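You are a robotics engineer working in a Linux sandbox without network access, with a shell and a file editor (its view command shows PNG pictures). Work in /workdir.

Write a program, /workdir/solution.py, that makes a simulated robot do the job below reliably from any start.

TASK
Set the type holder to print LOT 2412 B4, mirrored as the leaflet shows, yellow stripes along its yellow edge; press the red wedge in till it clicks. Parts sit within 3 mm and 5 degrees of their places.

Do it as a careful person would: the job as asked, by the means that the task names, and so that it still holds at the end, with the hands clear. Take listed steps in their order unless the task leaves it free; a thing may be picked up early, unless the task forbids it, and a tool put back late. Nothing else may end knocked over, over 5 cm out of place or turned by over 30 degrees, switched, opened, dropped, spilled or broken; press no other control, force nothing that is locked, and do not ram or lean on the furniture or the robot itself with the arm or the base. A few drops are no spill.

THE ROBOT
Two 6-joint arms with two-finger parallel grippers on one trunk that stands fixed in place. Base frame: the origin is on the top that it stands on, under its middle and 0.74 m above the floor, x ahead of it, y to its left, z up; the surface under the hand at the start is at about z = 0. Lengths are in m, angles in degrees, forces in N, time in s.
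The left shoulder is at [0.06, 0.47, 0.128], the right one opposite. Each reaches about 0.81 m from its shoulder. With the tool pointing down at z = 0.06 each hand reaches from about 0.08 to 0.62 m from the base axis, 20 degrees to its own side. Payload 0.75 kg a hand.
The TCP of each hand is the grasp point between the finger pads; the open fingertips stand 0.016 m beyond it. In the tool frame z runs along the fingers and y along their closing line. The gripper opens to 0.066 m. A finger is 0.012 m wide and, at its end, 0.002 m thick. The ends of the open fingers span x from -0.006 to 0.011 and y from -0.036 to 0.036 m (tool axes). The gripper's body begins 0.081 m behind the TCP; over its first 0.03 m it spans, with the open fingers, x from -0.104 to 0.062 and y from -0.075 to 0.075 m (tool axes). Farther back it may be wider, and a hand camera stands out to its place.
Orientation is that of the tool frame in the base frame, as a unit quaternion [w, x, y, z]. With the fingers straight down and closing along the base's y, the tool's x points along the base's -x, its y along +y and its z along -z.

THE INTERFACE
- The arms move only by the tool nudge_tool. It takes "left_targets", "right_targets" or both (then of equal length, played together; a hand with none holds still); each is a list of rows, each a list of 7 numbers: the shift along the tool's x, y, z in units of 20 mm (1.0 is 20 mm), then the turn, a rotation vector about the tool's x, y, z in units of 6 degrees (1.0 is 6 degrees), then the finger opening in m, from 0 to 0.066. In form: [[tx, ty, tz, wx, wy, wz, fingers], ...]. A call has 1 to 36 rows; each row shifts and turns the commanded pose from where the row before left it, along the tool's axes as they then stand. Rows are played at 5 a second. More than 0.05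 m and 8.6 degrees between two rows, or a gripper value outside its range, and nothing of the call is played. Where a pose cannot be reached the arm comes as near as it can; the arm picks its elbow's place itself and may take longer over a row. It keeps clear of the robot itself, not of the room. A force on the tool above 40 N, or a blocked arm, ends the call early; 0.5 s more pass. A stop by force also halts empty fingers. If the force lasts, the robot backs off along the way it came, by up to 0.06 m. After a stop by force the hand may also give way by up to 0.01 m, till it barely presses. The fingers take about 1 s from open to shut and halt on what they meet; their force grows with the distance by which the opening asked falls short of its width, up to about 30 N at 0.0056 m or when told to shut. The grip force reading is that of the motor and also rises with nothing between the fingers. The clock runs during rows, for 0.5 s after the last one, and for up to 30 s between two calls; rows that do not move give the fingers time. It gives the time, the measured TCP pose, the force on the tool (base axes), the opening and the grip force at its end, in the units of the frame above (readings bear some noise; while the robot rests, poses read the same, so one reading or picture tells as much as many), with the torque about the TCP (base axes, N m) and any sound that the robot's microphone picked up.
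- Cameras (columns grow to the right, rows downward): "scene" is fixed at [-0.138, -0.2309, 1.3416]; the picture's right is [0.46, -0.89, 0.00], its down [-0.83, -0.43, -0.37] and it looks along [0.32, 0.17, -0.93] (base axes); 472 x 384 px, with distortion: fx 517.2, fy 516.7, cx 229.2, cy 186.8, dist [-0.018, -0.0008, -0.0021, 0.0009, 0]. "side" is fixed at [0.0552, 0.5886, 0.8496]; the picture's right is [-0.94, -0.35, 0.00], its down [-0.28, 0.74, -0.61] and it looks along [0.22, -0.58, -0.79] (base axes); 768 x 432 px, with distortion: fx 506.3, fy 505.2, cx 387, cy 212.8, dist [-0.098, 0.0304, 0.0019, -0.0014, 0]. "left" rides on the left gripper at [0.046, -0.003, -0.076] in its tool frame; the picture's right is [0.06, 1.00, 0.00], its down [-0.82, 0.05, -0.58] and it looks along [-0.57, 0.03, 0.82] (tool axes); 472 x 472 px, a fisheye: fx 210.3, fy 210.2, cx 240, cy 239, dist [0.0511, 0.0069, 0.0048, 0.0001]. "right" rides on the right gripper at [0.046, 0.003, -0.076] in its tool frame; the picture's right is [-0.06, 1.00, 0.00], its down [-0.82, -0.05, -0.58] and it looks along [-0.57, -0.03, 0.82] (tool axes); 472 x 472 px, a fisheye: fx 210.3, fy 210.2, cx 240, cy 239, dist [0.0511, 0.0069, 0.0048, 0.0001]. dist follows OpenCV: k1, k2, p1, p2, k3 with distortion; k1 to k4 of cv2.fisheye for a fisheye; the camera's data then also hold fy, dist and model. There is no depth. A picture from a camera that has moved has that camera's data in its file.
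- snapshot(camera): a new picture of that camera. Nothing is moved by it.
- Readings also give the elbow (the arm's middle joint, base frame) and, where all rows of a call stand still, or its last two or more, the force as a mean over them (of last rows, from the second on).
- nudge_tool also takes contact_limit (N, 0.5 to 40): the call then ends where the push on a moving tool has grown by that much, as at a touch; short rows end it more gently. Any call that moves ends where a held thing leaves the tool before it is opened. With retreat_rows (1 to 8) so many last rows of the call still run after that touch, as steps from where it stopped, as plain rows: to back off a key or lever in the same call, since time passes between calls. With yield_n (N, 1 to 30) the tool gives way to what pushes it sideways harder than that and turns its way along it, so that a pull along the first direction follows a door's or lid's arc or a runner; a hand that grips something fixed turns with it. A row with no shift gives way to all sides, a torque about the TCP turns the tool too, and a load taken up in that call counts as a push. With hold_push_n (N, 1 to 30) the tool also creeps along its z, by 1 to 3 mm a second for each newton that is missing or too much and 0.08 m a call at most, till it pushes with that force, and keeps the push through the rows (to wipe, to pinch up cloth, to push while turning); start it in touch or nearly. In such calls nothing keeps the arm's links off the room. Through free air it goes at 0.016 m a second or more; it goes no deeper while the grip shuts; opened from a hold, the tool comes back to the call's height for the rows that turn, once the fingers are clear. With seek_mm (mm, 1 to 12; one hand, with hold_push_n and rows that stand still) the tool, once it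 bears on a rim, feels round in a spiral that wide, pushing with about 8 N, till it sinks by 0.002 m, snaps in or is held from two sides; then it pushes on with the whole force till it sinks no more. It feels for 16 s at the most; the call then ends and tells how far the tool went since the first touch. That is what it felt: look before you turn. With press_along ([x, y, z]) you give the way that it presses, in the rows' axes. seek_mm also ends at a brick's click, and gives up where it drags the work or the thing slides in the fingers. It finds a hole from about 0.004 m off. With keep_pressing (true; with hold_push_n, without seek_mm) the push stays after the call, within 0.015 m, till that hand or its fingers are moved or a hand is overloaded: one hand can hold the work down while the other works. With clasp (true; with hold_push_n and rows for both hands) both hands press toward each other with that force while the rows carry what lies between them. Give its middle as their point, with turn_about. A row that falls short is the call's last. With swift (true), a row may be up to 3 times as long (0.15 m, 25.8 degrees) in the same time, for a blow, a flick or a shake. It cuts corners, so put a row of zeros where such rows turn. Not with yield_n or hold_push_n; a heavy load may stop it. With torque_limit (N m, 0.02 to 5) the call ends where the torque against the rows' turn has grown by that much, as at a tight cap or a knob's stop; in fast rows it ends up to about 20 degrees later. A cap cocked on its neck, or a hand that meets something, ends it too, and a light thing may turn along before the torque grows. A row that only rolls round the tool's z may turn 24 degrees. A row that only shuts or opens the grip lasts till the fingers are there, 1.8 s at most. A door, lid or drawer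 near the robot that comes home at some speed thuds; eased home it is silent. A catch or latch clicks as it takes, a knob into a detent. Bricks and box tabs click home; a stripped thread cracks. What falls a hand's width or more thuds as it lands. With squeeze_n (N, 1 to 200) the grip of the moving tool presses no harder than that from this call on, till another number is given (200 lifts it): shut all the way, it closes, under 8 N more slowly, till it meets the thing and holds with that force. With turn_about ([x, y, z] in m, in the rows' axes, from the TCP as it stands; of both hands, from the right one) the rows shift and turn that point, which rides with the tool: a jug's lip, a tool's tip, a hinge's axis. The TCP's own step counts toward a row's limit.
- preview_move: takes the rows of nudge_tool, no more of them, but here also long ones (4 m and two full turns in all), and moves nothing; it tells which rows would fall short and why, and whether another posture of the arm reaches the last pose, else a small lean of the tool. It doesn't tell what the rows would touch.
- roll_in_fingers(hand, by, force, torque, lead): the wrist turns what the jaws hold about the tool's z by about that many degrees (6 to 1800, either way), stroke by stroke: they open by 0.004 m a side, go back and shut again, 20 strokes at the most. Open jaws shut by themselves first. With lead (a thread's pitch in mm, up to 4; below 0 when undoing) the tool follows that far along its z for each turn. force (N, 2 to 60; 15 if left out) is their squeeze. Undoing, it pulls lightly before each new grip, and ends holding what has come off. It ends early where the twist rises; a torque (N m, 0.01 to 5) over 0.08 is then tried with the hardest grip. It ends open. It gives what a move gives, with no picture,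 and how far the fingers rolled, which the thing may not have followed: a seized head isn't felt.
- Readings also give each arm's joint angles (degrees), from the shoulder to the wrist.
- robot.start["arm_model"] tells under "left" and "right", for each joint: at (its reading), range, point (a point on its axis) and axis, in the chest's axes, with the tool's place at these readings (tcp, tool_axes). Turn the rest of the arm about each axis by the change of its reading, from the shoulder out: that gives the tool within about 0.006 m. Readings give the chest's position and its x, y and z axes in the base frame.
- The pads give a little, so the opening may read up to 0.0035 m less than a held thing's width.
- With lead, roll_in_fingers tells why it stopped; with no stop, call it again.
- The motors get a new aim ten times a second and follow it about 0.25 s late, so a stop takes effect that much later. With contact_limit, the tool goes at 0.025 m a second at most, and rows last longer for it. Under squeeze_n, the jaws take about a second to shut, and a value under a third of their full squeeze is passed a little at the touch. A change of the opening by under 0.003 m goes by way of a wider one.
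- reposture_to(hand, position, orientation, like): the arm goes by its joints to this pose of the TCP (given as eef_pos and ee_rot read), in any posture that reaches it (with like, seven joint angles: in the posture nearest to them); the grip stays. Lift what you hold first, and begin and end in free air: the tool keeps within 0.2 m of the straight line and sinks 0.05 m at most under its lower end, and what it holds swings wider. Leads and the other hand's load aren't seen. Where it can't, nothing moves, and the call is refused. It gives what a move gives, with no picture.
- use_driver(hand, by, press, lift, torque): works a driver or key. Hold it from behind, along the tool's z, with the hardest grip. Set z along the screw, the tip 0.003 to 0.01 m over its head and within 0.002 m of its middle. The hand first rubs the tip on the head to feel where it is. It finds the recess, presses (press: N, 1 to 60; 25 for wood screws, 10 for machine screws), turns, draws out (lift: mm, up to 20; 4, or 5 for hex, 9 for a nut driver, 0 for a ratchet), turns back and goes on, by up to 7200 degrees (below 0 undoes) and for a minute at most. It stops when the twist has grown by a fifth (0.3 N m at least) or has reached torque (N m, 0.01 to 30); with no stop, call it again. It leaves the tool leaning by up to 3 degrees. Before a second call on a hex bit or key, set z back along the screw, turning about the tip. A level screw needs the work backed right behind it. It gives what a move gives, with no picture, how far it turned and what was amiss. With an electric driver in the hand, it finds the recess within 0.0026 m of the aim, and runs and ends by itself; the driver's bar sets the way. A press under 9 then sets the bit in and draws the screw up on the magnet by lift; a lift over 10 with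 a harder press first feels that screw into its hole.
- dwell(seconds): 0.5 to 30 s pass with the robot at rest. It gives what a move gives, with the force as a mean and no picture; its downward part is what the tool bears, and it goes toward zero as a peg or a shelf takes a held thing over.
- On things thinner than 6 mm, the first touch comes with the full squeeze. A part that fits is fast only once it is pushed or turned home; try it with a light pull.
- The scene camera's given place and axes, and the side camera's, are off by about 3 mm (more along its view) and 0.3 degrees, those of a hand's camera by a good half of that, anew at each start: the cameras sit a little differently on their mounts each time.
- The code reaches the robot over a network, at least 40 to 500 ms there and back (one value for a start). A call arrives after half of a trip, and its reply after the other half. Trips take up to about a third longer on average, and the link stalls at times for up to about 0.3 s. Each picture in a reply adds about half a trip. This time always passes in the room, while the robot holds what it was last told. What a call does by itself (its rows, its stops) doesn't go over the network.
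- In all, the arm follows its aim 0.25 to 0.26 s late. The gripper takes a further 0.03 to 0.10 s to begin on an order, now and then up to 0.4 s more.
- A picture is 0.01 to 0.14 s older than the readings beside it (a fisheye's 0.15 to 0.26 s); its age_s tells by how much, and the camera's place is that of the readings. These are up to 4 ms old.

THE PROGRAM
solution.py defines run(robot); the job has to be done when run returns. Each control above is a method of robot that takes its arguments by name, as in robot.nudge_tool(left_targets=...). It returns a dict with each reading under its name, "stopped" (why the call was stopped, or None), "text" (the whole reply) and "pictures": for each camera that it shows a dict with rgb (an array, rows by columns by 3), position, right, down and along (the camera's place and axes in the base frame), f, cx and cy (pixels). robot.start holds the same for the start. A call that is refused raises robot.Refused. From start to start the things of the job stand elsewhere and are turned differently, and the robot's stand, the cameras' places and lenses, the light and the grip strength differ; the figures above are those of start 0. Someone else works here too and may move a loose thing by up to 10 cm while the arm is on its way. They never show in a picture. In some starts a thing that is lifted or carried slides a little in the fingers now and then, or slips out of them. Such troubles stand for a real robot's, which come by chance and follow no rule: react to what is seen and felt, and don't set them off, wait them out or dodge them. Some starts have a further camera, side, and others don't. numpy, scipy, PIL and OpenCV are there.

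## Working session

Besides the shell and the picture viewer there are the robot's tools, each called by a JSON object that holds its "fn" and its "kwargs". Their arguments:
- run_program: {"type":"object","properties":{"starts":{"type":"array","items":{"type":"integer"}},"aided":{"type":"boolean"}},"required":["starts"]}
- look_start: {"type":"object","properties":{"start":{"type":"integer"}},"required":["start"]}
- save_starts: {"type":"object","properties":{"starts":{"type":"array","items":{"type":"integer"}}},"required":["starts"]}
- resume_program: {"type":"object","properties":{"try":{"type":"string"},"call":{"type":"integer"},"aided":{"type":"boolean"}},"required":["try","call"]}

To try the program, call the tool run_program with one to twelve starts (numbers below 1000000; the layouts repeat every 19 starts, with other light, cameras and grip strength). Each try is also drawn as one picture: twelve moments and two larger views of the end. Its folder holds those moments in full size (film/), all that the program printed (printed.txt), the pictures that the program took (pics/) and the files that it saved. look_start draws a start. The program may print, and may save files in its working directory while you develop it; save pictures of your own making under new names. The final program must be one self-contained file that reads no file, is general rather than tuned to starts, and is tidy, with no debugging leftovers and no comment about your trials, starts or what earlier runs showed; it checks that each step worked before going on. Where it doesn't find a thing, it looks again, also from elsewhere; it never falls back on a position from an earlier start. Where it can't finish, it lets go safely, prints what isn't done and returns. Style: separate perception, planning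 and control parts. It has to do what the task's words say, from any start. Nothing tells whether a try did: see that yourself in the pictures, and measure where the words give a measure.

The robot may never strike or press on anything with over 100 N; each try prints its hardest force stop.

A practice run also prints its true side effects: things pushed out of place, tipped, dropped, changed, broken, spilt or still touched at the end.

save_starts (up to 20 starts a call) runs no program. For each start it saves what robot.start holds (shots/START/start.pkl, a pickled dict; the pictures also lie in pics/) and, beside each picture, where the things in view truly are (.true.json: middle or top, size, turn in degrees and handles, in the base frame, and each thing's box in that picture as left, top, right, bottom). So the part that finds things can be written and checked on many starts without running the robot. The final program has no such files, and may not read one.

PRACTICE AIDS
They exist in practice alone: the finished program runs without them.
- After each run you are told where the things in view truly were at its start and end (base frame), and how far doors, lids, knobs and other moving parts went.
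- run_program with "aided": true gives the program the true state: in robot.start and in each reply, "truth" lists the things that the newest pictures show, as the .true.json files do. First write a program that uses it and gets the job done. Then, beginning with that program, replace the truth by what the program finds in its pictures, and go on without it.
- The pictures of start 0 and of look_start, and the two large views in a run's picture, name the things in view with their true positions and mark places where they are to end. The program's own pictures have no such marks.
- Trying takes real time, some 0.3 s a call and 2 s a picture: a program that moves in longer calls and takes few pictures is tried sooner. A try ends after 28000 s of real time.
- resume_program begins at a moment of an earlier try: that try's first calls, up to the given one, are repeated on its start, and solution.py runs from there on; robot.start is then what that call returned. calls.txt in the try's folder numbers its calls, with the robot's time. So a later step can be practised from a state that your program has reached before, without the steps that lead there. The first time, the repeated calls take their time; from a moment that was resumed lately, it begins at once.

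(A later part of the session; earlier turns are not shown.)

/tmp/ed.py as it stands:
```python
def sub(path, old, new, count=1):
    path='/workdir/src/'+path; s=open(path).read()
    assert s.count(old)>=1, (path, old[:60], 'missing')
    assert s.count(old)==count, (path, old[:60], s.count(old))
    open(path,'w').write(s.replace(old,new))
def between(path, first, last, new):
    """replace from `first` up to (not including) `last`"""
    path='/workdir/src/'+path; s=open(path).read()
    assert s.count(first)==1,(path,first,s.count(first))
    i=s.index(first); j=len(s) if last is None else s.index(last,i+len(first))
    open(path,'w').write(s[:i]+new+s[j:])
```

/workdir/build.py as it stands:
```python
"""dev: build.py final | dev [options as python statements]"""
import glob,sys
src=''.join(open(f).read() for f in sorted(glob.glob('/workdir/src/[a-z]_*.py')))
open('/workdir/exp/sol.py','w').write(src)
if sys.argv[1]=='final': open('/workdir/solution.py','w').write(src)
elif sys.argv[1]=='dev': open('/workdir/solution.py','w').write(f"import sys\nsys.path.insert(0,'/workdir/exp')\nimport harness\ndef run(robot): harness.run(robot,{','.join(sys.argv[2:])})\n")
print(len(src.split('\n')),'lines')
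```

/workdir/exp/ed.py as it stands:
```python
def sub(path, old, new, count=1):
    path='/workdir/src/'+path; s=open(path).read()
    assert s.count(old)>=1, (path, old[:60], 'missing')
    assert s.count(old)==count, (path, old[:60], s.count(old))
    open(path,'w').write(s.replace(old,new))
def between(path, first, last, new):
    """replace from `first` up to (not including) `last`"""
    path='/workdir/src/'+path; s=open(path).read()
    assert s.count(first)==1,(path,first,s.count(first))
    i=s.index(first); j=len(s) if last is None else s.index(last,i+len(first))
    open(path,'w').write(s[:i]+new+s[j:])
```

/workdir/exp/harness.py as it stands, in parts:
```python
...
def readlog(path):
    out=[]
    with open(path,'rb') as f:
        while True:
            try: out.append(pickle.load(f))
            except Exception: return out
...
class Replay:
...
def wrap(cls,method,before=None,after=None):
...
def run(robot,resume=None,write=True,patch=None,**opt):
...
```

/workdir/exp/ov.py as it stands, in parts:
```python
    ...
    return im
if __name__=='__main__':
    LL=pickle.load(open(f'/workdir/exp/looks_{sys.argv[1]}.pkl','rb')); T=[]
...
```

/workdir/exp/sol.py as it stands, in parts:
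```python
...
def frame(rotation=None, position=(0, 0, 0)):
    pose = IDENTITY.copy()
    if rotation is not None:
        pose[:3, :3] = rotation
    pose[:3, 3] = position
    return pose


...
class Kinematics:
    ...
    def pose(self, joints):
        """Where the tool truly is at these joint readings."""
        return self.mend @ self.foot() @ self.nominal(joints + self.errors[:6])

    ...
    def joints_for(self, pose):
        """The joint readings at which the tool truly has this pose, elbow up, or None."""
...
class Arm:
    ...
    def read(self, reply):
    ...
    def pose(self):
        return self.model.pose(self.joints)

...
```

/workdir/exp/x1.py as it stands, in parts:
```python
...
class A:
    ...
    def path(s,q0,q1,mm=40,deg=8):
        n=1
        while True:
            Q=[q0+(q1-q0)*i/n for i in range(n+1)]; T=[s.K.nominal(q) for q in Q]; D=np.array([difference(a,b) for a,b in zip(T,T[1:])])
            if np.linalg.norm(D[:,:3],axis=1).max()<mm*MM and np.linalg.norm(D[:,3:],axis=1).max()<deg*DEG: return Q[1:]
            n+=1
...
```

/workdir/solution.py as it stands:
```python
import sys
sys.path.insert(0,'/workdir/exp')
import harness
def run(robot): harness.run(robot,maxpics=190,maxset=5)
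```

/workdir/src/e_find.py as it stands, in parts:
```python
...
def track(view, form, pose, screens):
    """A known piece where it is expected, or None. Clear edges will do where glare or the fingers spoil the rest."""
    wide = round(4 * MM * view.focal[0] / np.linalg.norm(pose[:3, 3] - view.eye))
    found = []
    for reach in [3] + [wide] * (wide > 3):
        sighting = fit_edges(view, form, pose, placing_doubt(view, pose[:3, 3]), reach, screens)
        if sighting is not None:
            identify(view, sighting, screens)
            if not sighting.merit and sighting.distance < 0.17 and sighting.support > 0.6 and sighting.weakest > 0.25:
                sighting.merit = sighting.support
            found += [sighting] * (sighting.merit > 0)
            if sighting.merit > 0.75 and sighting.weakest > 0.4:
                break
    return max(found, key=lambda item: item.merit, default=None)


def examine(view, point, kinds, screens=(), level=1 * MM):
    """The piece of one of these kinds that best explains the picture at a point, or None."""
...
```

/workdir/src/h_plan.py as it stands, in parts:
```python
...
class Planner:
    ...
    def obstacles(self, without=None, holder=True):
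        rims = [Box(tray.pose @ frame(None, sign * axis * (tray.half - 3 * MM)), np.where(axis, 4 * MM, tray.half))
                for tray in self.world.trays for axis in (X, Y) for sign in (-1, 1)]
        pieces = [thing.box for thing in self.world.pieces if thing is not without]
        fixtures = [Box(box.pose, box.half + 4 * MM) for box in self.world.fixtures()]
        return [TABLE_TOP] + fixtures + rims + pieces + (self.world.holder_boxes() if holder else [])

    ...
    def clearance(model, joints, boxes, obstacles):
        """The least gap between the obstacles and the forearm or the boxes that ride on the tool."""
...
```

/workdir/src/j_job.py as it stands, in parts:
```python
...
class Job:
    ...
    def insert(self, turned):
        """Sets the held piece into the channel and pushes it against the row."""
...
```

{"fn": "run_program", "kwargs": {"starts": [1,2,7,8,13,14,17,18], "aided": true}}

```text
start 1: the program ran to its end; ended at 11 s after 3 calls; force stops 0; side effects: none; picture: runs/012_start1/film.png
truly, at the start (base frame, m): type holder middle [0.346, 0.077, 0.011], turned 98.0 degrees; letter l type middle [0.38, -0.178, 0.011], turned 156.0 degrees; letter o type middle [0.245, 0.494, 0.011], turned -166.0 degrees; letter t type middle [0.407, 0.384, 0.011], turned -139.0 degrees; brass space middle [0.208, 0.155, 0.009], turned -88.0 degrees; figure two type middle [0.128, -0.023, 0.011], turned -101.0 degrees; figure four type middle [0.338, -0.383, 0.011], turned 121.0 degrees; figure one type middle [0.05, 0.241, 0.011], turned 138.0 degrees; figure two type middle [0.011, -0.09, 0.011], turned -131.0 degrees; brass space middle [0.283, 0.244, 0.014], turned 70.0 degrees; letter b type middle [0.17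, 0.047, 0.011], turned -13.0 degrees; figure four type middle [0.41, -0.07, 0.011], turned 73.0 degrees; lock wedge middle [0.046, -0.278, 0.013], turned 67.0 degrees; figure three type middle [0.231, -0.135, 0.016], turned -90.0 degrees; type case middle [0.262, -0.195, 0.005], turned -90.0 degrees; figure five type middle [0.231, -0.215, 0.016], turned -90.0 degrees
truly, at the end (base frame, m): type holder middle [0.346, 0.077, 0.011], turned 98.0 degrees; letter l type middle [0.38, -0.178, 0.011], turned 156.0 degrees; letter o type middle [0.245, 0.494, 0.011], turned -166.0 degrees; letter t type middle [0.407, 0.384, 0.011], turned -139.0 degrees; brass space middle [0.208, 0.155, 0.009], turned -88.0 degrees; figure two type middle [0.128, -0.023, 0.011], turned -101.0 degrees; figure four type middle [0.338, -0.383, 0.011], turned 121.0 degrees; figure one type middle [0.05, 0.241, 0.011], turned 138.0 degrees; figure two type middle [0.011, -0.09, 0.011], turned -131.0 degrees; brass space middle [0.283, 0.244, 0.014], turned 70.0 degrees; letter b type middle [0.17, 0.047, 0.011], turned -13.0 degrees; figure four type middle [0.41, -0.07, 0.011], turned 73.0 degrees; lock wedge middle [0.046, -0.278, 0.013], turned 67.0 degrees; leaflet middle [0.572, 0.005, 0.133], turned -92.0 degrees; figure eight type middle [0.239, 0.25, 0.016], turned -93.0 degrees; figure three type middle [0.231, -0.135, 0.016], turned -90.0 degrees
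Traceback (most recent call last):
  File "/workdir/exp/harness.py", line 124, in run
    try: S.run(R)
         ~~~~~^^^
  File "/workdir/exp/sol.py", line 2051, in run
    job.work()
    ~~~~~~~~^^
  File "/workdir/exp/sol.py", line 2026, in work
    self.survey()
    ~~~~~~~~~~~^^
  File "/workdir/exp/harness.py", line 71, in new
    r=old(self,*a,**k)
  File "/workdir/exp/sol.py", line 1779, in survey
    self.calibrate(model)
    ~~~~~~~~~~~~~~^^^^^^^
  File "/workdir/exp/sol.py", line 1772, in calibrate
    self.view(self.world.holder.latest[:3, 3], np.array(aim), models=[model])
    ~~~~~~~~~^^^^^^^^^^^^^^^^^^^^^^^^^^^^^^^^^^^^^^^^^^^^^^^^^^^^^^^^^^^^^^^^
  File "/workdir/exp/sol.py", line 1756, in view
    return self.look()
           ~~~~~~~~~^^
  File "/workdir/exp/harness.py", line 71, in new
    r=old(self,*a,**k)
  File "/workdir/exp/sol.py", line 1689, in look
    return self.world.take_in(arm.model, arm.joints, arm.width, self.load, picture)
           ~~~~~~~~~~~~~~~~~~^^^^^^^^^^^^^^^^^^^^^^^^^^^^^^^^^^^^^^^^^^^^^^^^^^^^^^
  File "/workdir/exp/sol.py", line 1220, in take_in
    pairs += note(look, view)
             ~~~~^^^^^^^^^^^^
  File "/workdir/exp/sol.py", line 1261, in note_pieces
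    tracked = [track(view, thing.form, thing.latest, screens) for thing in self.pieces
               ~~~~~^^^^^^^^^^^^^^^^^^^^^^^^^^^^^^^^^^^^^^^^^
  File "/workdir/exp/sol.py", line 780, in track
    found += [sighting] * (sighting.merit > 0)
             ~~~~~~~~~~~^~~~~~~~~~~~~~~~~~~~~~
TypeError: can't multiply sequence by non-int of type 'numpy.bool'
[3] end real 18s cpu 6s pics 1

start 2: the program ran to its end; ended at 12 s after 5 calls; force stops 0; side effects: none; picture: runs/012_start2/film.png
truly, at the start (base frame, m): type holder middle [0.256, -0.063, 0.011], turned -6.0 degrees; letter l type middle [0.257, -0.172, 0.011], turned 68.0 degrees; letter o type middle [0.175, 0.205, 0.011], turned -5.0 degrees; letter t type middle [0.112, -0.035, 0.011], turned -82.0 degrees; brass space middle [0.109, 0.29, 0.009], turned -169.0 degrees; figure two type middle [0.305, -0.47, 0.011], turned -93.0 degrees; figure four type middle [0.324, -0.266, 0.016], turned 161.0 degrees; figure one type middle [0.315, 0.049, 0.011], turned 148.0 degrees; figure two type middle [0.429, -0.299, 0.011], turned -108.0 degrees; brass space middle [0.202, 0.119, 0.009], turned -129.0 degrees; letter b type middle [0.477, 0.233, 0.011], turned -34.0 degrees; figure four type middle [0.079, -0.228, 0.011], turned -75.0 degrees; lock wedge middle [0.419, -0.159, 0.013], turned -68.0 degrees; figure eight type middle [0.281, 0.105, 0.016], turned -90.0 degrees; figure seven type middle [0.343, 0.145, 0.016], turned -90.0 degrees; type case middle [0.312, 0.165, 0.005], turned -90.0 degrees
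truly, at the end (base frame, m): type holder middle [0.256, -0.063, 0.011], turned -6.0 degrees; letter l type middle [0.257, -0.172, 0.011], turned 68.0 degrees; letter o type middle [0.175, 0.205, 0.011], turned -5.0 degrees; letter t type middle [0.112, -0.035, 0.011], turned -82.0 degrees; brass space middle [0.109, 0.29, 0.009], turned -169.0 degrees; figure two type middle [0.305, -0.47, 0.011], turned -93.0 degrees; figure four type middle [0.324, -0.266, 0.016], turned 161.0 degrees; figure one type middle [0.315, 0.049, 0.011], turned 148.0 degrees; figure two type middle [0.429, -0.299, 0.011], turned -108.0 degrees; brass space middle [0.202, 0.119, 0.009], turned -129.0 degrees; letter b type middle [0.477, 0.233, 0.011], turned -34.0 degrees; figure four type middle [0.079, -0.228, 0.011], turned -75.0 degrees; lock wedge middle [0.419, -0.159, 0.013], turned -68.0 degrees; figure five type middle [0.27, -0.354, 0.016], turned -94.0 degrees; figure eight type middle [0.281, 0.105, 0.016], turned -90.0 degrees; type case middle [0.302, -0.336, 0.005], turned -94.0 degrees
Traceback (most recent call last):
  File "/workdir/exp/harness.py", line 124, in run
    try: S.run(R)
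         ~~~~~^^^
  File "/workdir/exp/sol.py", line 2051, in run
    job.work()
    ~~~~~~~~^^
  File "/workdir/exp/sol.py", line 2026, in work
    self.survey()
    ~~~~~~~~~~~^^
  File "/workdir/exp/harness.py", line 71, in new
    r=old(self,*a,**k)
  File "/workdir/exp/sol.py", line 1779, in survey
    self.calibrate(model)
    ~~~~~~~~~~~~~~^^^^^^^
  File "/workdir/exp/sol.py", line 1772, in calibrate
    self.view(self.world.holder.latest[:3, 3], np.array(aim), models=[model])
    ~~~~~~~~~^^^^^^^^^^^^^^^^^^^^^^^^^^^^^^^^^^^^^^^^^^^^^^^^^^^^^^^^^^^^^^^^
  File "/workdir/exp/sol.py", line 1756, in view
    return self.look()
           ~~~~~~~~~^^
  File "/workdir/exp/harness.py", line 71, in new
    r=old(self,*a,**k)
  File "/workdir/exp/sol.py", line 1689, in look
    return self.world.take_in(arm.model, arm.joints, arm.width, self.load, picture)
           ~~~~~~~~~~~~~~~~~~^^^^^^^^^^^^^^^^^^^^^^^^^^^^^^^^^^^^^^^^^^^^^^^^^^^^^^
  File "/workdir/exp/sol.py", line 1220, in take_in
    pairs += note(look, view)
             ~~~~^^^^^^^^^^^^
  File "/workdir/exp/sol.py", line 1261, in note_pieces
    tracked = [track(view, thing.form, thing.latest, screens) for thing in self.pieces
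               ~~~~~^^^^^^^^^^^^^^^^^^^^^^^^^^^^^^^^^^^^^^^^^
  File "/workdir/exp/sol.py", line 780, in track
    found += [sighting] * (sighting.merit > 0)
             ~~~~~~~~~~~^~~~~~~~~~~~~~~~~~~~~~
TypeError: can't multiply sequence by non-int of type 'numpy.bool'
[5] end real 18s cpu 3s pics 2

start 7: the program ran to its end; ended at 106 s after 38 calls; force stops 0; side effects: none; picture: runs/012_start7/film.png
truly, at the start (base frame, m): type holder middle [0.335, -0.022, 0.011], turned -93.0 degrees; letter l type middle [0.279, -0.328, 0.016], turned 99.0 degrees; letter o type middle [0.192, 0.214, 0.011], turned 130.0 degrees; letter t type middle [0.301, 0.421, 0.011], turned -121.0 degrees; brass space middle [0.205, -0.038, 0.009], turned -146.0 degrees; figure two type middle [0.399, -0.273, 0.008], turned -7.0 degrees; figure four type middle [0.191, -0.425, 0.011], turned 121.0 degrees; figure one type middle [0.159, 0.115, 0.011], turned -67.0 degrees; figure two type middle [0.541, -0.298, 0.011], turned -74.0 degrees; brass space middle [0.462, 0.329, 0.009], turned 92.0 degrees; letter b type middle [0.132, 0.311, 0.011], turned -62.0 degrees; figure four type middle [0.446, 0.028, 0.011], turned -142.0 degrees; lock wedge middle [0.43, -0.109, 0.013], turned 170.0 degrees; figure eight type middle [0.281, 0.205, 0.016], turned -90.0 degrees; figure three type middle [0.262, -0.193, 0.016], turned -86.0 degrees; figure seven type middle [0.343, 0.245, 0.016], turned -90.0 degrees
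truly, at the end (base frame, m): type holder middle [0.335, -0.022, 0.011], turned -93.0 degrees; letter l type middle [0.279, -0.328, 0.016], turned 99.0 degrees; letter o type middle [0.192, 0.214, 0.011], turned 130.0 degrees; letter t type middle [0.301, 0.421, 0.011], turned -121.0 degrees; brass space middle [0.205, -0.038, 0.009], turned -146.0 degrees; figure two type middle [0.399, -0.273, 0.008], turned -7.0 degrees; figure four type middle [0.191, -0.425, 0.011], turned 121.0 degrees; figure one type middle [0.159, 0.115, 0.011], turned -67.0 degrees; figure two type middle [0.541, -0.298, 0.011], turned -74.0 degrees; brass space middle [0.462, 0.329, 0.009], turned 92.0 degrees; letter b type middle [0.132, 0.311, 0.011], turned -62.0 degrees; figure four type middle [0.446, 0.028, 0.011], turned -142.0 degrees; lock wedge middle [0.43, -0.109, 0.013], turned 170.0 degrees; figure three type middle [0.262, -0.193, 0.016], turned -86.0 degrees; figure eight type middle [0.281, 0.205, 0.016], turned -90.0 degrees; leaflet middle [0.609, 0.098, 0.133], turned -92.0 degrees
Traceback (most recent call last):
  File "/workdir/exp/harness.py", line 124, in run
    try: S.run(R)
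         ~~~~~^^^
  File "/workdir/exp/sol.py", line 2051, in run
    job.work()
    ~~~~~~~~^^
  File "/workdir/exp/sol.py", line 2026, in work
    self.survey()
    ~~~~~~~~~~~^^
  File "/workdir/exp/harness.py", line 71, in new
    r=old(self,*a,**k)
  File "/workdir/exp/sol.py", line 1779, in survey
    self.calibrate(model)
    ~~~~~~~~~~~~~~^^^^^^^
  File "/workdir/exp/sol.py", line 1772, in calibrate
    self.view(self.world.holder.latest[:3, 3], np.array(aim), models=[model])
    ~~~~~~~~~^^^^^^^^^^^^^^^^^^^^^^^^^^^^^^^^^^^^^^^^^^^^^^^^^^^^^^^^^^^^^^^^
  File "/workdir/exp/sol.py", line 1756, in view
    return self.look()
           ~~~~~~~~~^^
  File "/workdir/exp/harness.py", line 71, in new
    r=old(self,*a,**k)
  File "/workdir/exp/sol.py", line 1689, in look
    return self.world.take_in(arm.model, arm.joints, arm.width, self.load, picture)
           ~~~~~~~~~~~~~~~~~~^^^^^^^^^^^^^^^^^^^^^^^^^^^^^^^^^^^^^^^^^^^^^^^^^^^^^^
  File "/workdir/exp/sol.py", line 1220, in take_in
    pairs += note(look, view)
             ~~~~^^^^^^^^^^^^
  File "/workdir/exp/sol.py", line 1261, in note_pieces
    tracked = [track(view, thing.form, thing.latest, screens) for thing in self.pieces
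               ~~~~~^^^^^^^^^^^^^^^^^^^^^^^^^^^^^^^^^^^^^^^^^
  File "/workdir/exp/sol.py", line 780, in track
    found += [sighting] * (sighting.merit > 0)
             ~~~~~~~~~~~^~~~~~~~~~~~~~~~~~~~~~
TypeError: can't multiply sequence by non-int of type 'numpy.bool'
[38] end real 124s cpu 23s pics 18

start 8: the program ran to its end; ended at 14 s after 5 calls; force stops 0; side effects: none; picture: runs/012_start8/film.png
truly, at the start (base frame, m): type holder middle [0.335, -0.09, 0.011], turned -90.0 degrees; letter l type middle [0.459, -0.462, 0.011], turned -160.0 degrees; letter o type middle [0.164, 0.31, 0.011], turned 61.0 degrees; letter t type middle [0.428, 0.044, 0.011], turned -116.0 degrees; brass space middle [0.239, -0.027, 0.009], turned -69.0 degrees; figure two type middle [0.168, -0.007, 0.011], turned 45.0 degrees; figure four type middle [0.203, -0.1, 0.011], turned -5.0 degrees; figure one type middle [0.529, 0.192, 0.011], turned 38.0 degrees; figure two type middle [0.135, -0.28, 0.011], turned 54.0 degrees; brass space middle [0.147, 0.057, 0.009], turned -16.0 degrees; letter b type middle [0.134, 0.144, 0.011], turned 98.0 degrees; figure four type middle [0.432, -0.086, 0.011], turned -44.0 degrees; lock wedge middle [0.206, -0.161, 0.013], turned -134.0 degrees; figure eight type middle [0.281, 0.105, 0.016], turned -90.0 degrees; figure seven type middle [0.343, 0.145, 0.016], turned -90.0 degrees; type case middle [0.312, 0.165, 0.005], turned -90.0 degrees
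truly, at the end (base frame, m): type holder middle [0.335, -0.09, 0.011], turned -90.0 degrees; letter l type middle [0.459, -0.462, 0.011], turned -160.0 degrees; letter o type middle [0.164, 0.31, 0.011], turned 61.0 degrees; letter t type middle [0.428, 0.044, 0.011], turned -116.0 degrees; brass space middle [0.239, -0.027, 0.009], turned -69.0 degrees; figure two type middle [0.168, -0.007, 0.011], turned 45.0 degrees; figure four type middle [0.203, -0.1, 0.011], turned -5.0 degrees; figure one type middle [0.529, 0.192, 0.011], turned 38.0 degrees; figure two type middle [0.135, -0.28, 0.011], turned 54.0 degrees; brass space middle [0.147, 0.057, 0.009], turned -16.0 degrees; letter b type middle [0.134, 0.144, 0.011], turned 98.0 degrees; figure four type middle [0.432, -0.086, 0.011], turned -44.0 degrees; lock wedge middle [0.206, -0.161, 0.013], turned -134.0 degrees; figure five type middle [0.281, -0.365, 0.016], turned -90.0 degrees; type case middle [0.312, -0.345, 0.005], turned -90.0 degrees; figure eight type middle [0.281, 0.105, 0.016], turned -90.0 degrees
Traceback (most recent call last):
  File "/workdir/exp/harness.py", line 124, in run
    try: S.run(R)
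         ~~~~~^^^
  File "/workdir/exp/sol.py", line 2051, in run
    job.work()
    ~~~~~~~~^^
  File "/workdir/exp/sol.py", line 2026, in work
    self.survey()
    ~~~~~~~~~~~^^
  File "/workdir/exp/harness.py", line 71, in new
    r=old(self,*a,**k)
  File "/workdir/exp/sol.py", line 1779, in survey
    self.calibrate(model)
    ~~~~~~~~~~~~~~^^^^^^^
  File "/workdir/exp/sol.py", line 1772, in calibrate
    self.view(self.world.holder.latest[:3, 3], np.array(aim), models=[model])
    ~~~~~~~~~^^^^^^^^^^^^^^^^^^^^^^^^^^^^^^^^^^^^^^^^^^^^^^^^^^^^^^^^^^^^^^^^
  File "/workdir/exp/sol.py", line 1756, in view
    return self.look()
           ~~~~~~~~~^^
  File "/workdir/exp/harness.py", line 71, in new
    r=old(self,*a,**k)
  File "/workdir/exp/sol.py", line 1689, in look
    return self.world.take_in(arm.model, arm.joints, arm.width, self.load, picture)
           ~~~~~~~~~~~~~~~~~~^^^^^^^^^^^^^^^^^^^^^^^^^^^^^^^^^^^^^^^^^^^^^^^^^^^^^^
  File "/workdir/exp/sol.py", line 1220, in take_in
    pairs += note(look, view)
             ~~~~^^^^^^^^^^^^
  File "/workdir/exp/sol.py", line 1261, in note_pieces
    tracked = [track(view, thing.form, thing.latest, screens) for thing in self.pieces
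               ~~~~~^^^^^^^^^^^^^^^^^^^^^^^^^^^^^^^^^^^^^^^^^
  File "/workdir/exp/sol.py", line 780, in track
    found += [sighting] * (sighting.merit > 0)
             ~~~~~~~~~~~^~~~~~~~~~~~~~~~~~~~~~
TypeError: can't multiply sequence by non-int of type 'numpy.bool'
[5] end real 24s cpu 6s pics 2

start 13: the program ran to its end; ended at 8 s after 3 calls; force stops 0; side effects: none; picture: runs/012_start13/film.png
truly, at the start (base frame, m): type holder middle [0.188, -0.054, 0.011], turned 173.0 degrees; letter l type middle [0.445, -0.231, 0.008], turned -174.0 degrees; letter o type middle [0.192, 0.084, 0.011], turned 173.0 degrees; letter t type middle [0.19, 0.13, 0.011], turned -116.0 degrees; brass space middle [0.434, -0.13, 0.009], turned 7.0 degrees; figure two type middle [0.23, -0.519, 0.011], turned 102.0 degrees; figure four type middle [0.376, -0.157, 0.011], turned 155.0 degrees; figure one type middle [0.314, 0.329, 0.011], turned 110.0 degrees; figure two type middle [0.379, -0.377, 0.016], turned -130.0 degrees; brass space middle [0.196, 0.211, 0.009], turned 174.0 degrees; letter b type middle [0.433, 0.143, 0.011], turned 107.0 degrees; figure four type middle [0.36, -0.09, 0.011], turned 153.0 degrees; lock wedge middle [0.187, -0.309, 0.013], turned -50.0 degrees; figure seven type middle [0.343, 0.145, 0.016], turned -90.0 degrees; figure eight type middle [0.281, 0.105, 0.016], turned -90.0 degrees; type case middle [0.312, 0.165, 0.005], turned -90.0 degrees
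truly, at the end (base frame, m): type holder middle [0.188, -0.054, 0.011], turned 173.0 degrees; letter l type middle [0.445, -0.231, 0.008], turned -174.0 degrees; letter o type middle [0.192, 0.084, 0.011], turned 173.0 degrees; letter t type middle [0.19, 0.13, 0.011], turned -116.0 degrees; brass space middle [0.434, -0.13, 0.009], turned 7.0 degrees; figure two type middle [0.23, -0.519, 0.011], turned 102.0 degrees; figure four type middle [0.376, -0.157, 0.011], turned 155.0 degrees; figure one type middle [0.314, 0.329, 0.011], turned 110.0 degrees; figure two type middle [0.379, -0.377, 0.016], turned -130.0 degrees; brass space middle [0.196, 0.211, 0.009], turned 174.0 degrees; letter b type middle [0.433, 0.143, 0.011], turned 107.0 degrees; figure four type middle [0.36, -0.09, 0.011], turned 153.0 degrees; lock wedge middle [0.187, -0.309, 0.013], turned -50.0 degrees; figure eight type middle [0.281, 0.105, 0.016], turned -90.0 degrees; figure five type middle [0.313, -0.319, 0.016], turned -90.0 degrees; type case middle [0.344, -0.299, 0.005], turned -90.0 degrees
Traceback (most recent call last):
  File "/workdir/exp/harness.py", line 124, in run
    try: S.run(R)
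         ~~~~~^^^
  File "/workdir/exp/sol.py", line 2051, in run
    job.work()
    ~~~~~~~~^^
  File "/workdir/exp/sol.py", line 2026, in work
    self.survey()
    ~~~~~~~~~~~^^
  File "/workdir/exp/harness.py", line 71, in new
    r=old(self,*a,**k)
  File "/workdir/exp/sol.py", line 1779, in survey
    self.calibrate(model)
    ~~~~~~~~~~~~~~^^^^^^^
  File "/workdir/exp/sol.py", line 1772, in calibrate
    self.view(self.world.holder.latest[:3, 3], np.array(aim), models=[model])
    ~~~~~~~~~^^^^^^^^^^^^^^^^^^^^^^^^^^^^^^^^^^^^^^^^^^^^^^^^^^^^^^^^^^^^^^^^
  File "/workdir/exp/sol.py", line 1756, in view
    return self.look()
           ~~~~~~~~~^^
  File "/workdir/exp/harness.py", line 71, in new
    r=old(self,*a,**k)
  File "/workdir/exp/sol.py", line 1689, in look
    return self.world.take_in(arm.model, arm.joints, arm.width, self.load, picture)
           ~~~~~~~~~~~~~~~~~~^^^^^^^^^^^^^^^^^^^^^^^^^^^^^^^^^^^^^^^^^^^^^^^^^^^^^^
  File "/workdir/exp/sol.py", line 1220, in take_in
    pairs += note(look, view)
             ~~~~^^^^^^^^^^^^
  File "/workdir/exp/sol.py", line 1261, in note_pieces
    tracked = [track(view, thing.form, thing.latest, screens) for thing in self.pieces
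               ~~~~~^^^^^^^^^^^^^^^^^^^^^^^^^^^^^^^^^^^^^^^^^
  File "/workdir/exp/sol.py", line 780, in track
    found += [sighting] * (sighting.merit > 0)
             ~~~~~~~~~~~^~~~~~~~~~~~~~~~~~~~~~
TypeError: can't multiply sequence by non-int of type 'numpy.bool'
[3] end real 10s cpu 3s pics 1

start 14: the program ran to its end; ended at 9 s after 3 calls; force stops 0; side effects: none; picture: runs/012_start14/film.png
truly, at the start (base frame, m): type holder middle [0.335, 0.01, 0.011], turned -90.0 degrees; letter l type middle [0.184, -0.053, 0.011], turned -22.0 degrees; letter o type middle [0.418, 0.162, 0.008], turned -155.0 degrees; letter t type middle [0.088, 0.141, 0.011], turned 4.0 degrees; brass space middle [0.231, 0.062, 0.009], turned -142.0 degrees; figure two type middle [0.422, -0.172, 0.011], turned -65.0 degrees; figure four type middle [0.16, -0.347, 0.011], turned 92.0 degrees; figure one type middle [0.095, 0.067, 0.011], turned 84.0 degrees; figure two type middle [0.201, -0.124, 0.011], turned -2.0 degrees; brass space middle [0.17, 0.02, 0.009], turned -119.0 degrees; letter b type middle [0.241, 0.422, 0.011], turned 91.0 degrees; figure four type middle [0.357, -0.19, 0.016], turned -54.0 degrees; lock wedge middle [0.432, -0.033, 0.013], turned -177.0 degrees; figure five type middle [0.281, -0.265, 0.016], turned -90.0 degrees; type case middle [0.312, -0.245, 0.005], turned -90.0 degrees; figure three type middle [0.281, -0.185, 0.016], turned -90.0 degrees
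truly, at the end (base frame, m): type holder middle [0.335, 0.01, 0.011], turned -90.0 degrees; letter l type middle [0.184, -0.053, 0.011], turned -22.0 degrees; letter o type middle [0.418, 0.162, 0.008], turned -155.0 degrees; letter t type middle [0.088, 0.141, 0.011], turned 4.0 degrees; brass space middle [0.231, 0.062, 0.009], turned -142.0 degrees; figure two type middle [0.422, -0.172, 0.011], turned -65.0 degrees; figure four type middle [0.16, -0.347, 0.011], turned 92.0 degrees; figure one type middle [0.095, 0.067, 0.011], turned 84.0 degrees; figure two type middle [0.201, -0.124, 0.011], turned -2.0 degrees; brass space middle [0.17, 0.02, 0.009], turned -119.0 degrees; letter b type middle [0.241, 0.422, 0.011], turned 91.0 degrees; figure four type middle [0.357, -0.19, 0.016], turned -54.0 degrees; lock wedge middle [0.432, -0.033, 0.013], turned -177.0 degrees; figure three type middle [0.281, -0.185, 0.016], turned -90.0 degrees; figure five type middle [0.281, -0.265, 0.016], turned -90.0 degrees; type case middle [0.312, -0.245, 0.005], turned -90.0 degrees
Traceback (most recent call last):
  File "/workdir/exp/harness.py", line 124, in run
    try: S.run(R)
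         ~~~~~^^^
  File "/workdir/exp/sol.py", line 2051, in run
    job.work()
    ~~~~~~~~^^
  File "/workdir/exp/sol.py", line 2026, in work
    self.survey()
    ~~~~~~~~~~~^^
  File "/workdir/exp/harness.py", line 71, in new
    r=old(self,*a,**k)
  File "/workdir/exp/sol.py", line 1779, in survey
    self.calibrate(model)
    ~~~~~~~~~~~~~~^^^^^^^
  File "/workdir/exp/sol.py", line 1772, in calibrate
    self.view(self.world.holder.latest[:3, 3], np.array(aim), models=[model])
    ~~~~~~~~~^^^^^^^^^^^^^^^^^^^^^^^^^^^^^^^^^^^^^^^^^^^^^^^^^^^^^^^^^^^^^^^^
  File "/workdir/exp/sol.py", line 1756, in view
    return self.look()
           ~~~~~~~~~^^
  File "/workdir/exp/harness.py", line 71, in new
    r=old(self,*a,**k)
  File "/workdir/exp/sol.py", line 1689, in look
    return self.world.take_in(arm.model, arm.joints, arm.width, self.load, picture)
           ~~~~~~~~~~~~~~~~~~^^^^^^^^^^^^^^^^^^^^^^^^^^^^^^^^^^^^^^^^^^^^^^^^^^^^^^
  File "/workdir/exp/sol.py", line 1220, in take_in
    pairs += note(look, view)
             ~~~~^^^^^^^^^^^^
  File "/workdir/exp/sol.py", line 1261, in note_pieces
    tracked = [track(view, thing.form, thing.latest, screens) for thing in self.pieces
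               ~~~~~^^^^^^^^^^^^^^^^^^^^^^^^^^^^^^^^^^^^^^^^^
  File "/workdir/exp/sol.py", line 780, in track
    found += [sighting] * (sighting.merit > 0)
             ~~~~~~~~~~~^~~~~~~~~~~~~~~~~~~~~~
TypeError: can't multiply sequence by non-int of type 'numpy.bool'
[3] end real 14s cpu 4s pics 1

start 17: the program ran to its end; ended at 9 s after 3 calls; force stops 0; side effects: none; picture: runs/012_start17/film.png
truly, at the start (base frame, m): type holder middle [0.226, 0.002, 0.011], turned -87.0 degrees; letter l type middle [0.329, -0.092, 0.011], turned 54.0 degrees; letter o type middle [0.26, 0.423, 0.011], turned -119.0 degrees; letter t type middle [0.032, 0.126, 0.011], turned 77.0 degrees; brass space middle [0.347, 0.169, 0.009], turned -169.0 degrees; figure two type middle [0.26, -0.258, 0.016], turned 31.0 degrees; figure four type middle [0.329, 0.048, 0.011], turned -14.0 degrees; figure one type middle [0.363, 0.096, 0.011], turned 6.0 degrees; figure two type middle [0.092, -0.343, 0.011], turned -176.0 degrees; brass space middle [0.099, -0.02, 0.009], turned 107.0 degrees; letter b type middle [0.065, 0.181, 0.011], turned 148.0 degrees; figure four type middle [0.425, -0.308, 0.011], turned -140.0 degrees; lock wedge middle [0.347, -0.199, 0.013], turned -45.0 degrees; figure three type middle [0.181, -0.185, 0.016], turned -90.0 degrees; figure seven type middle [0.243, 0.245, 0.016], turned -90.0 degrees; leaflet middle [0.5, 0.026, 0.133], turned -88.0 degrees
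truly, at the end (base frame, m): type holder middle [0.226, 0.002, 0.011], turned -87.0 degrees; letter l type middle [0.329, -0.092, 0.011], turned 54.0 degrees; letter t type middle [0.032, 0.126, 0.011], turned 77.0 degrees; brass space middle [0.347, 0.169, 0.009], turned -169.0 degrees; figure two type middle [0.26, -0.258, 0.016], turned 31.0 degrees; figure four type middle [0.329, 0.048, 0.011], turned -14.0 degrees; figure one type middle [0.363, 0.096, 0.011], turned 6.0 degrees; figure two type middle [0.092, -0.343, 0.011], turned -176.0 degrees; brass space middle [0.099, -0.02, 0.009], turned 107.0 degrees; letter b type middle [0.065, 0.181, 0.011], turned 148.0 degrees; figure four type middle [0.425, -0.308, 0.011], turned -140.0 degrees; lock wedge middle [0.347, -0.199, 0.013], turned -45.0 degrees; figure three type middle [0.181, -0.185, 0.016], turned -90.0 degrees; desk calendar middle [0.547, -0.43, 0.065], turned -105.0 degrees; type case middle [0.212, -0.245, 0.005], turned -90.0 degrees; figure five type middle [0.181, -0.265, 0.016], turned -90.0 degrees
Traceback (most recent call last):
  File "/workdir/exp/harness.py", line 124, in run
    try: S.run(R)
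         ~~~~~^^^
  File "/workdir/exp/sol.py", line 2051, in run
    job.work()
    ~~~~~~~~^^
  File "/workdir/exp/sol.py", line 2026, in work
    self.survey()
    ~~~~~~~~~~~^^
  File "/workdir/exp/harness.py", line 71, in new
    r=old(self,*a,**k)
  File "/workdir/exp/sol.py", line 1779, in survey
    self.calibrate(model)
    ~~~~~~~~~~~~~~^^^^^^^
  File "/workdir/exp/sol.py", line 1772, in calibrate
    self.view(self.world.holder.latest[:3, 3], np.array(aim), models=[model])
    ~~~~~~~~~^^^^^^^^^^^^^^^^^^^^^^^^^^^^^^^^^^^^^^^^^^^^^^^^^^^^^^^^^^^^^^^^
  File "/workdir/exp/sol.py", line 1756, in view
    return self.look()
           ~~~~~~~~~^^
  File "/workdir/exp/harness.py", line 71, in new
    r=old(self,*a,**k)
  File "/workdir/exp/sol.py", line 1689, in look
    return self.world.take_in(arm.model, arm.joints, arm.width, self.load, picture)
           ~~~~~~~~~~~~~~~~~~^^^^^^^^^^^^^^^^^^^^^^^^^^^^^^^^^^^^^^^^^^^^^^^^^^^^^^
  File "/workdir/exp/sol.py", line 1220, in take_in
    pairs += note(look, view)
             ~~~~^^^^^^^^^^^^
  File "/workdir/exp/sol.py", line 1261, in note_pieces
    tracked = [track(view, thing.form, thing.latest, screens) for thing in self.pieces
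               ~~~~~^^^^^^^^^^^^^^^^^^^^^^^^^^^^^^^^^^^^^^^^^
  File "/workdir/exp/sol.py", line 780, in track
    found += [sighting] * (sighting.merit > 0)
             ~~~~~~~~~~~^~~~~~~~~~~~~~~~~~~~~~
TypeError: can't multiply sequence by non-int of type 'numpy.bool'
[3] end real 13s cpu 3s pics 1

start 18: the program ran to its end; ended at 16 s after 5 calls; force stops 0; side effects: none; picture: runs/012_start18/film.png
truly, at the start (base frame, m): type holder middle [0.311, 0.022, 0.011], turned -95.0 degrees; letter l type middle [0.113, -0.076, 0.011], turned 97.0 degrees; letter o type middle [0.163, 0.192, 0.011], turned 116.0 degrees; letter t type middle [0.498, 0.286, 0.011], turned 100.0 degrees; brass space middle [0.211, -0.003, 0.009], turned 12.0 degrees; figure two type middle [0.145, 0.03, 0.011], turned 90.0 degrees; figure four type middle [0.41, -0.365, 0.011], turned -170.0 degrees; figure one type middle [0.488, 0.235, 0.011], turned 152.0 degrees; figure two type middle [0.112, -0.311, 0.011], turned 79.0 degrees; brass space middle [0.088, 0.117, 0.009], turned 60.0 degrees; letter b type middle [0.082, 0.354, 0.011], turned 69.0 degrees; figure four type middle [0.28, -0.115, 0.011], turned -105.0 degrees; lock wedge middle [0.084, -0.136, 0.013], turned 126.0 degrees; figure seven type middle [0.289, 0.232, 0.016], turned -89.0 degrees; figure eight type middle [0.228, 0.19, 0.016], turned -89.0 degrees; figure three type middle [0.231, -0.185, 0.016], turned -90.0 degrees
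truly, at the end (base frame, m): type holder middle [0.311, 0.022, 0.011], turned -95.0 degrees; letter l type middle [0.113, -0.076, 0.011], turned 97.0 degrees; letter o type middle [0.163, 0.192, 0.011], turned 116.0 degrees; letter t type middle [0.498, 0.286, 0.011], turned 100.0 degrees; brass space middle [0.211, -0.003, 0.009], turned 12.0 degrees; figure two type middle [0.145, 0.03, 0.011], turned 90.0 degrees; figure four type middle [0.41, -0.365, 0.011], turned -170.0 degrees; figure one type middle [0.488, 0.235, 0.011], turned 152.0 degrees; figure two type middle [0.112, -0.311, 0.011], turned 79.0 degrees; brass space middle [0.088, 0.117, 0.009], turned 60.0 degrees; letter b type middle [0.082, 0.354, 0.011], turned 69.0 degrees; figure four type middle [0.28, -0.115, 0.011], turned -105.0 degrees; lock wedge middle [0.084, -0.136, 0.013], turned 126.0 degrees; figure eight type middle [0.228, 0.19, 0.016], turned -89.0 degrees; figure seven type middle [0.289, 0.232, 0.016], turned -89.0 degrees; figure three type middle [0.231, -0.185, 0.016], turned -90.0 degrees
Traceback (most recent call last):
  File "/workdir/exp/harness.py", line 124, in run
    try: S.run(R)
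         ~~~~~^^^
  File "/workdir/exp/sol.py", line 2051, in run
    job.work()
    ~~~~~~~~^^
  File "/workdir/exp/sol.py", line 2026, in work
    self.survey()
    ~~~~~~~~~~~^^
  File "/workdir/exp/harness.py", line 71, in new
    r=old(self,*a,**k)
  File "/workdir/exp/sol.py", line 1779, in survey
    self.calibrate(model)
    ~~~~~~~~~~~~~~^^^^^^^
  File "/workdir/exp/sol.py", line 1772, in calibrate
    self.view(self.world.holder.latest[:3, 3], np.array(aim), models=[model])
    ~~~~~~~~~^^^^^^^^^^^^^^^^^^^^^^^^^^^^^^^^^^^^^^^^^^^^^^^^^^^^^^^^^^^^^^^^
  File "/workdir/exp/sol.py", line 1756, in view
    return self.look()
           ~~~~~~~~~^^
  File "/workdir/exp/harness.py", line 71, in new
    r=old(self,*a,**k)
  File "/workdir/exp/sol.py", line 1689, in look
    return self.world.take_in(arm.model, arm.joints, arm.width, self.load, picture)
           ~~~~~~~~~~~~~~~~~~^^^^^^^^^^^^^^^^^^^^^^^^^^^^^^^^^^^^^^^^^^^^^^^^^^^^^^
  File "/workdir/exp/sol.py", line 1220, in take_in
    pairs += note(look, view)
             ~~~~^^^^^^^^^^^^
  File "/workdir/exp/sol.py", line 1261, in note_pieces
    tracked = [track(view, thing.form, thing.latest, screens) for thing in self.pieces
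               ~~~~~^^^^^^^^^^^^^^^^^^^^^^^^^^^^^^^^^^^^^^^^^
  File "/workdir/exp/sol.py", line 780, in track
    found += [sighting] * (sighting.merit > 0)
             ~~~~~~~~~~~^~~~~~~~~~~~~~~~~~~~~~
TypeError: can't multiply sequence by non-int of type 'numpy.bool'
[5] end real 25s cpu 6s pics 2
```

```bash
cd /workdir; python3 - <<'EOF'
import sys; sys.path.insert(0,'exp')
from ed import *
sub('e_find.py','''            found += [sighting] * (sighting.merit > 0)
            if sighting.merit > 0.75''','''            found.append(sighting)
            if sighting.merit > 0.75''')
sub('e_find.py','''    return max(found, key=lambda item: item.merit, default=None)


def examine''','''    return max((item for item in found if item.merit > 0), key=lambda item: item.merit, default=None)


def examine''')
EOF
rm -rf runs/012_*; cat exp/dry.py; grep -n "\] \* (" src/*
```

```text
# dry run of the start-up on saved starts (no motion)
import sys; sys.path.insert(0,'/workdir/exp')
import harness as Hn,pickle,time
S=Hn.S
for i in map(int,sys.argv[1:]):
    class R: start=pickle.load(open(f'/workdir/shots/{i}/start.pkl','rb'))
    t=time.time(); job=S.Job(R); w=job.world; print(i,round(time.time()-t,1),w.holder and Hn.where(w.holder.latest),Hn.listing(w),[round(v.doubt[1]/S.DEG,2) for v in w.views])
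    for m in job.arms:
        t=time.time(); c=job.planner.viewpoint([m],w.holder.latest[:3,3],S.np.array((0.03,0,0.15))); q,p=job.planner.search_view(m,w.unseen*(S.GROUND[:,1]*m.shoulder[1]>-.02)); print('  ',c and c[1]/S.DEG,p,q if q is None else q/S.DEG,round(time.time()-t,1))
src/d_sight.py:132:            normal = (flat[1] - flat[0])[:, ::-1] * (1, -1)
src/d_sight.py:177:        normal = unit(np.einsum("nij,nj->ni", slope, form.along[index]))[:, ::-1] * (1, -1)
src/d_sight.py:246:    ring = grid[(grid[:, 2] == 0) & (np.abs(grid).max(1) == 1)] * (form.size / 2 + 9 * MM)
src/e_find.py:101:    for reach in [3] + [wide] * (wide > 3):
src/e_find.py:220:        normals = unit(along - pixels)[:, ::-1] * (1, -1)
src/j_job.py:80:            self.planner.failures += [(model, joints)] * (joints is not None)
src/j_job.py:222:        self.load = Load(thing, inverse(model.camera_mount()) @ frame(grip.tool[:3, :3].T, seat[:3, 3] * (1, 0, 1)))
src/j_job.py:398:    left = [f"'{label}' is not set" for label in ROW[len(job.world.row):]] + ["the wedge has not clicked"] * (not job.locked)
```

```bash
cd /workdir; cat > exp/smoke.py <<'EOF'
# smoke test of the current build against an old log: smoke.py RUN [maxpics]; follows the log while the calls match
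import sys; sys.path.insert(0,'/workdir/exp')
import harness as Hn,io
Hn.OUT=open('/tmp/smoke.txt','w')
Hn.run(Hn.Replay(Hn.readlog(f'/workdir/runs/{sys.argv[1]}/log.pkl')),write=False,maxpics=int(sys.argv[2]) if len(sys.argv)>2 else 999)
EOF
python3 build.py dev maxpics=190 maxset=5; (python3 exp/smoke.py 011_start0 40; tail -n 12 /tmp/smoke.txt | cut -c1-200) 2>&1 | tail -30
```

```text
2057 lines
[2] Trying again: the left arm did not get there (None)
[2] STOP diverged at 3
[2] end real 4s cpu 6s pics 0
[2 10s] PRINT Trying again: the left arm did not get there (None)
[2 10s] PRINT STOP diverged at 3
[2 10s] PRINT end real 4s cpu 6s pics 0
```

```bash
cd /workdir; python3 build.py dev maxpics=190 maxset=5 upto=1
```

```text
2057 lines
```

{"fn": "run_program", "kwargs": {"starts": [13], "aided": true}}

```text
start 13: the program ran to its end; ended at 264 s after 110 calls; force stops 0; side effects: type is still touched; picture: runs/013_start13/film.png
truly, at the start (base frame, m): type holder middle [0.188, -0.054, 0.011], turned 173.0 degrees; letter l type middle [0.445, -0.231, 0.008], turned -174.0 degrees; letter o type middle [0.192, 0.084, 0.011], turned 173.0 degrees; letter t type middle [0.19, 0.13, 0.011], turned -116.0 degrees; brass space middle [0.434, -0.13, 0.009], turned 7.0 degrees; figure two type middle [0.23, -0.519, 0.011], turned 102.0 degrees; figure four type middle [0.376, -0.157, 0.011], turned 155.0 degrees; figure one type middle [0.314, 0.329, 0.011], turned 110.0 degrees; figure two type middle [0.379, -0.377, 0.016], turned -130.0 degrees; brass space middle [0.196, 0.211, 0.009], turned 174.0 degrees; letter b type middle [0.433, 0.143, 0.011], turned 107.0 degrees; figure four type middle [0.36, -0.09, 0.011],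 turned 153.0 degrees; lock wedge middle [0.187, -0.309, 0.013], turned -50.0 degrees; figure seven type middle [0.343, 0.145, 0.016], turned -90.0 degrees; figure eight type middle [0.281, 0.105, 0.016], turned -90.0 degrees; type case middle [0.312, 0.165, 0.005], turned -90.0 degrees
truly, at the end (base frame, m): type holder middle [0.188, -0.054, 0.011], turned 173.0 degrees; letter l type middle [0.12, 0.085, 0.07], turned -60.0 degrees; letter o type middle [0.192, 0.084, 0.011], turned 173.0 degrees; letter t type middle [0.19, 0.13, 0.011], turned -116.0 degrees; brass space middle [0.434, -0.13, 0.009], turned 7.0 degrees; figure two type middle [0.23, -0.519, 0.011], turned 102.0 degrees; figure four type middle [0.376, -0.157, 0.011], turned 155.0 degrees; figure one type middle [0.314, 0.329, 0.011], turned 110.0 degrees; figure two type middle [0.379, -0.377, 0.016], turned -130.0 degrees; brass space middle [0.196, 0.211, 0.009], turned 174.0 degrees; letter b type middle [0.433, 0.143, 0.011], turned 107.0 degrees; figure four type middle [0.36, -0.09, 0.011], turned 153.0 degrees; lock wedge middle [0.187, -0.309, 0.013], turned -50.0 degrees; figure eight type middle [0.281, 0.105, 0.016], turned -90.0 degrees; figure five type middle [0.313, -0.319, 0.016], turned -90.0 degrees; type case middle [0.312, 0.165, 0.005], turned -90.0 degrees
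[110] Trying again: no free way there
[110] Trying again: no free way there
[110] Trying again: no free way there
[110] Trying again: no free way there
[110] Trying again: no free way there
[110] STOP maxset
[110] end real 310s cpu 57s pics 42
```

```bash
cd /workdir; grep -v "glide\|fingers" runs/013_start13/trace.txt | sed -n '/surveyed/,$p' | cut -c1-420; ls runs/013_start13/*.pkl
```

```text
[62 147s] surveyed 7(343,143,4) T(190,128,-0) O(192,83,-1) 8(281,103,4) B(433,142,-0) space(196,210,-2) 4(375,-158,-0) 1(314,328,1) 4(360,-91,-1) 2(379,-378,3) 5(312,-320,4) 3(312,-240,4) space(433,-131,0) wedge(187,-309,0) 2(229,-520,1) None:side(440,-233,2) missing ['L'] trays [array([311.0, 160.5, 90.0, 204.0, 159.0]), array([341.0, -300.0, 90.0, 201.0, 153.0])] leaflet [473.3 -150.0 0.0 -88.9] 0.70915675 [array([
[62 147s] == advance 0 [] real 178s cpu 42s
[64 165s] look#31 view r [380 -218 77] d=0.6/0.20 4,4,5,3,space,None:side
[64 165s] pick None:side [442.2 -231.8 0.4 3.2] right lean 12 open 42 cost 7.1 -> [360.0 0.0 0.0 90.0] tilt 0
[67 176s] look#32 as_pla r [435 -232 44] d=0.8/0.20 3,space,None:side
[71 181s] look#33 as_pla r [436 -232 20] d=0.8/0.20 space,None:side
[72 183s] forget None:side [443.1 -232.4 -0.5 4.3]
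[75 193s] look#34 look_a r [362 -8 83] d=0.6/0.18 O,8,4,4,3 H[192.8 -18.3 0.0 173.4] load seat[2.2 0.5 20.6] p12 inH[-167.2 -35.6 63.5 -83.4]
[81 205s] look#35 put_do r [360 -7 79] d=0.6/0.18 O,8,4,4,3,None:side
[81 205s] == advance 0 [] real 240s cpu 48s
[83 213s] look#36 view r [374 -55 78] d=0.6/0.17 7,8,4,4,None:side
[83 213s] pick None:side [360.1 1.4 -0.4 90.2] left lean 34 open 42 cost 7.1 -> [123.6 73.7 9.5 -60.0] tilt 68
[87 225s] look#37 as_pla l [361 5 45] d=0.7/0.20 4,None:side H[192.4 -18.4 0.0 173.4]
[91 230s] look#38 as_pla l [359 6 20] d=0.7/0.21 None:side
[92 232s] forget None:side [360.0 1.6 -0.5 90.2]
[95 240s] look#39 look_a l [116 89 85] d=0.6/0.21 7,O,8 H[191.8 -18.3 0.0 173.4] load seat[7.4 0.1 19.9] p-33 inH[76.9 -84.1 73.3 125.9]
[101 249s] look#40 put_do l [110 88 88] d=0.6/0.19 7,O,8,L H[191.7 -18.4 0.0 173.4]
[101 249s] == advance 0 [] real 292s cpu 54s
[101 249s] pick L [117.7 84.4 1.5 -59.8] left lean 0 open 42 cost 0.0 -> slot
[104 255s] look#41 as_pla l [116 88 52] d=0.5/0.19 T,O,L
[108 260s] look#42 as_pla l [119 86 26] d=0.5/0.19 T,O,L
[109 262s] forget L [118.3 83.5 0.1 -60.2]
[110 264s] PRINT Trying again: no free way there
[110 264s] PRINT Trying again: no free way there
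[110 264s] PRINT Trying again: no free way there
[110 264s] PRINT Trying again: no free way there
[110 264s] PRINT Trying again: no free way there
[110 264s] PRINT STOP maxset
[110 264s] PRINT end real 310s cpu 57s pics 42
runs/013_start13/ck101.pkl
runs/013_start13/ck62.pkl
runs/013_start13/ck81.pkl
runs/013_start13/log.pkl
```

```bash
cd /workdir; cat > exp/ck.py <<'EOF'
# continue offline from a checkpoint with the current build: ck.py RUN N  (import for job)
import sys; sys.path.insert(0,'/workdir/exp')
import harness as Hn,pickle
S=Hn.S
def resume(run,n,**opt):
    log=Hn.readlog(f'/workdir/runs/{run}/log.pkl'); r=Hn.Replay(log); r.i=n
    Hn.run(r,resume=(run,n),write=False,**opt); return Hn.JOB
if __name__=='__main__': resume(sys.argv[1],int(sys.argv[2]))
EOF
cat > /tmp/a.py <<'EOF'
exec(open('/workdir/exp/ck.py').read().replace("__main__","x"))
np=S.np
def after(pl,r,model,start,goal,boxes):
    if r is None:
        ob=pl.obstacles()+S.CORNERS
        print('route',start/S.DEG,goal/S.DEG,model.pose(goal)[:3,3]/S.MM,[round(pl.clearance(model,j,boxes,ob)/S.MM,1) for j in(start,goal)])
        if not getattr(after,'done',0):
            after.done=1; tucked=model.joints_for(S.frame(S.DOWN, model.shoulder * (1, 1, 0) + (0.29, 0, 0.12))); first,last=(np.r_[j[0],tucked[1:5],j[5]] for j in(start,goal))
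            for a,b in (start,goal),(start,first),(first,last),(last,goal):
                print([(round(min(c)/S.MM),int(np.argmin(c))) for s in np.linspace(0,1,9) for c in [[pl.clearance(model,a+(b-a)*s,boxes,[o]) for o in ob]]])
Hn.wrap(S.Planner,'route',None,after)
resume('013_start13',101,maxset=3,glides=False)
EOF
python3 /tmp/a.py 2>&1 | cut -c1-250
```

```text
(no output)
```

```bash
cd /workdir; sed -i 's/.replace("__main__","x"))/.split("if __name__")[0])/' /tmp/a.py; python3 /tmp/a.py 2>&1 | cut -c1-250; python3 exp/ck.py 013_start13 101 | cut -c1-200 | head
```

```text
(no output)
```

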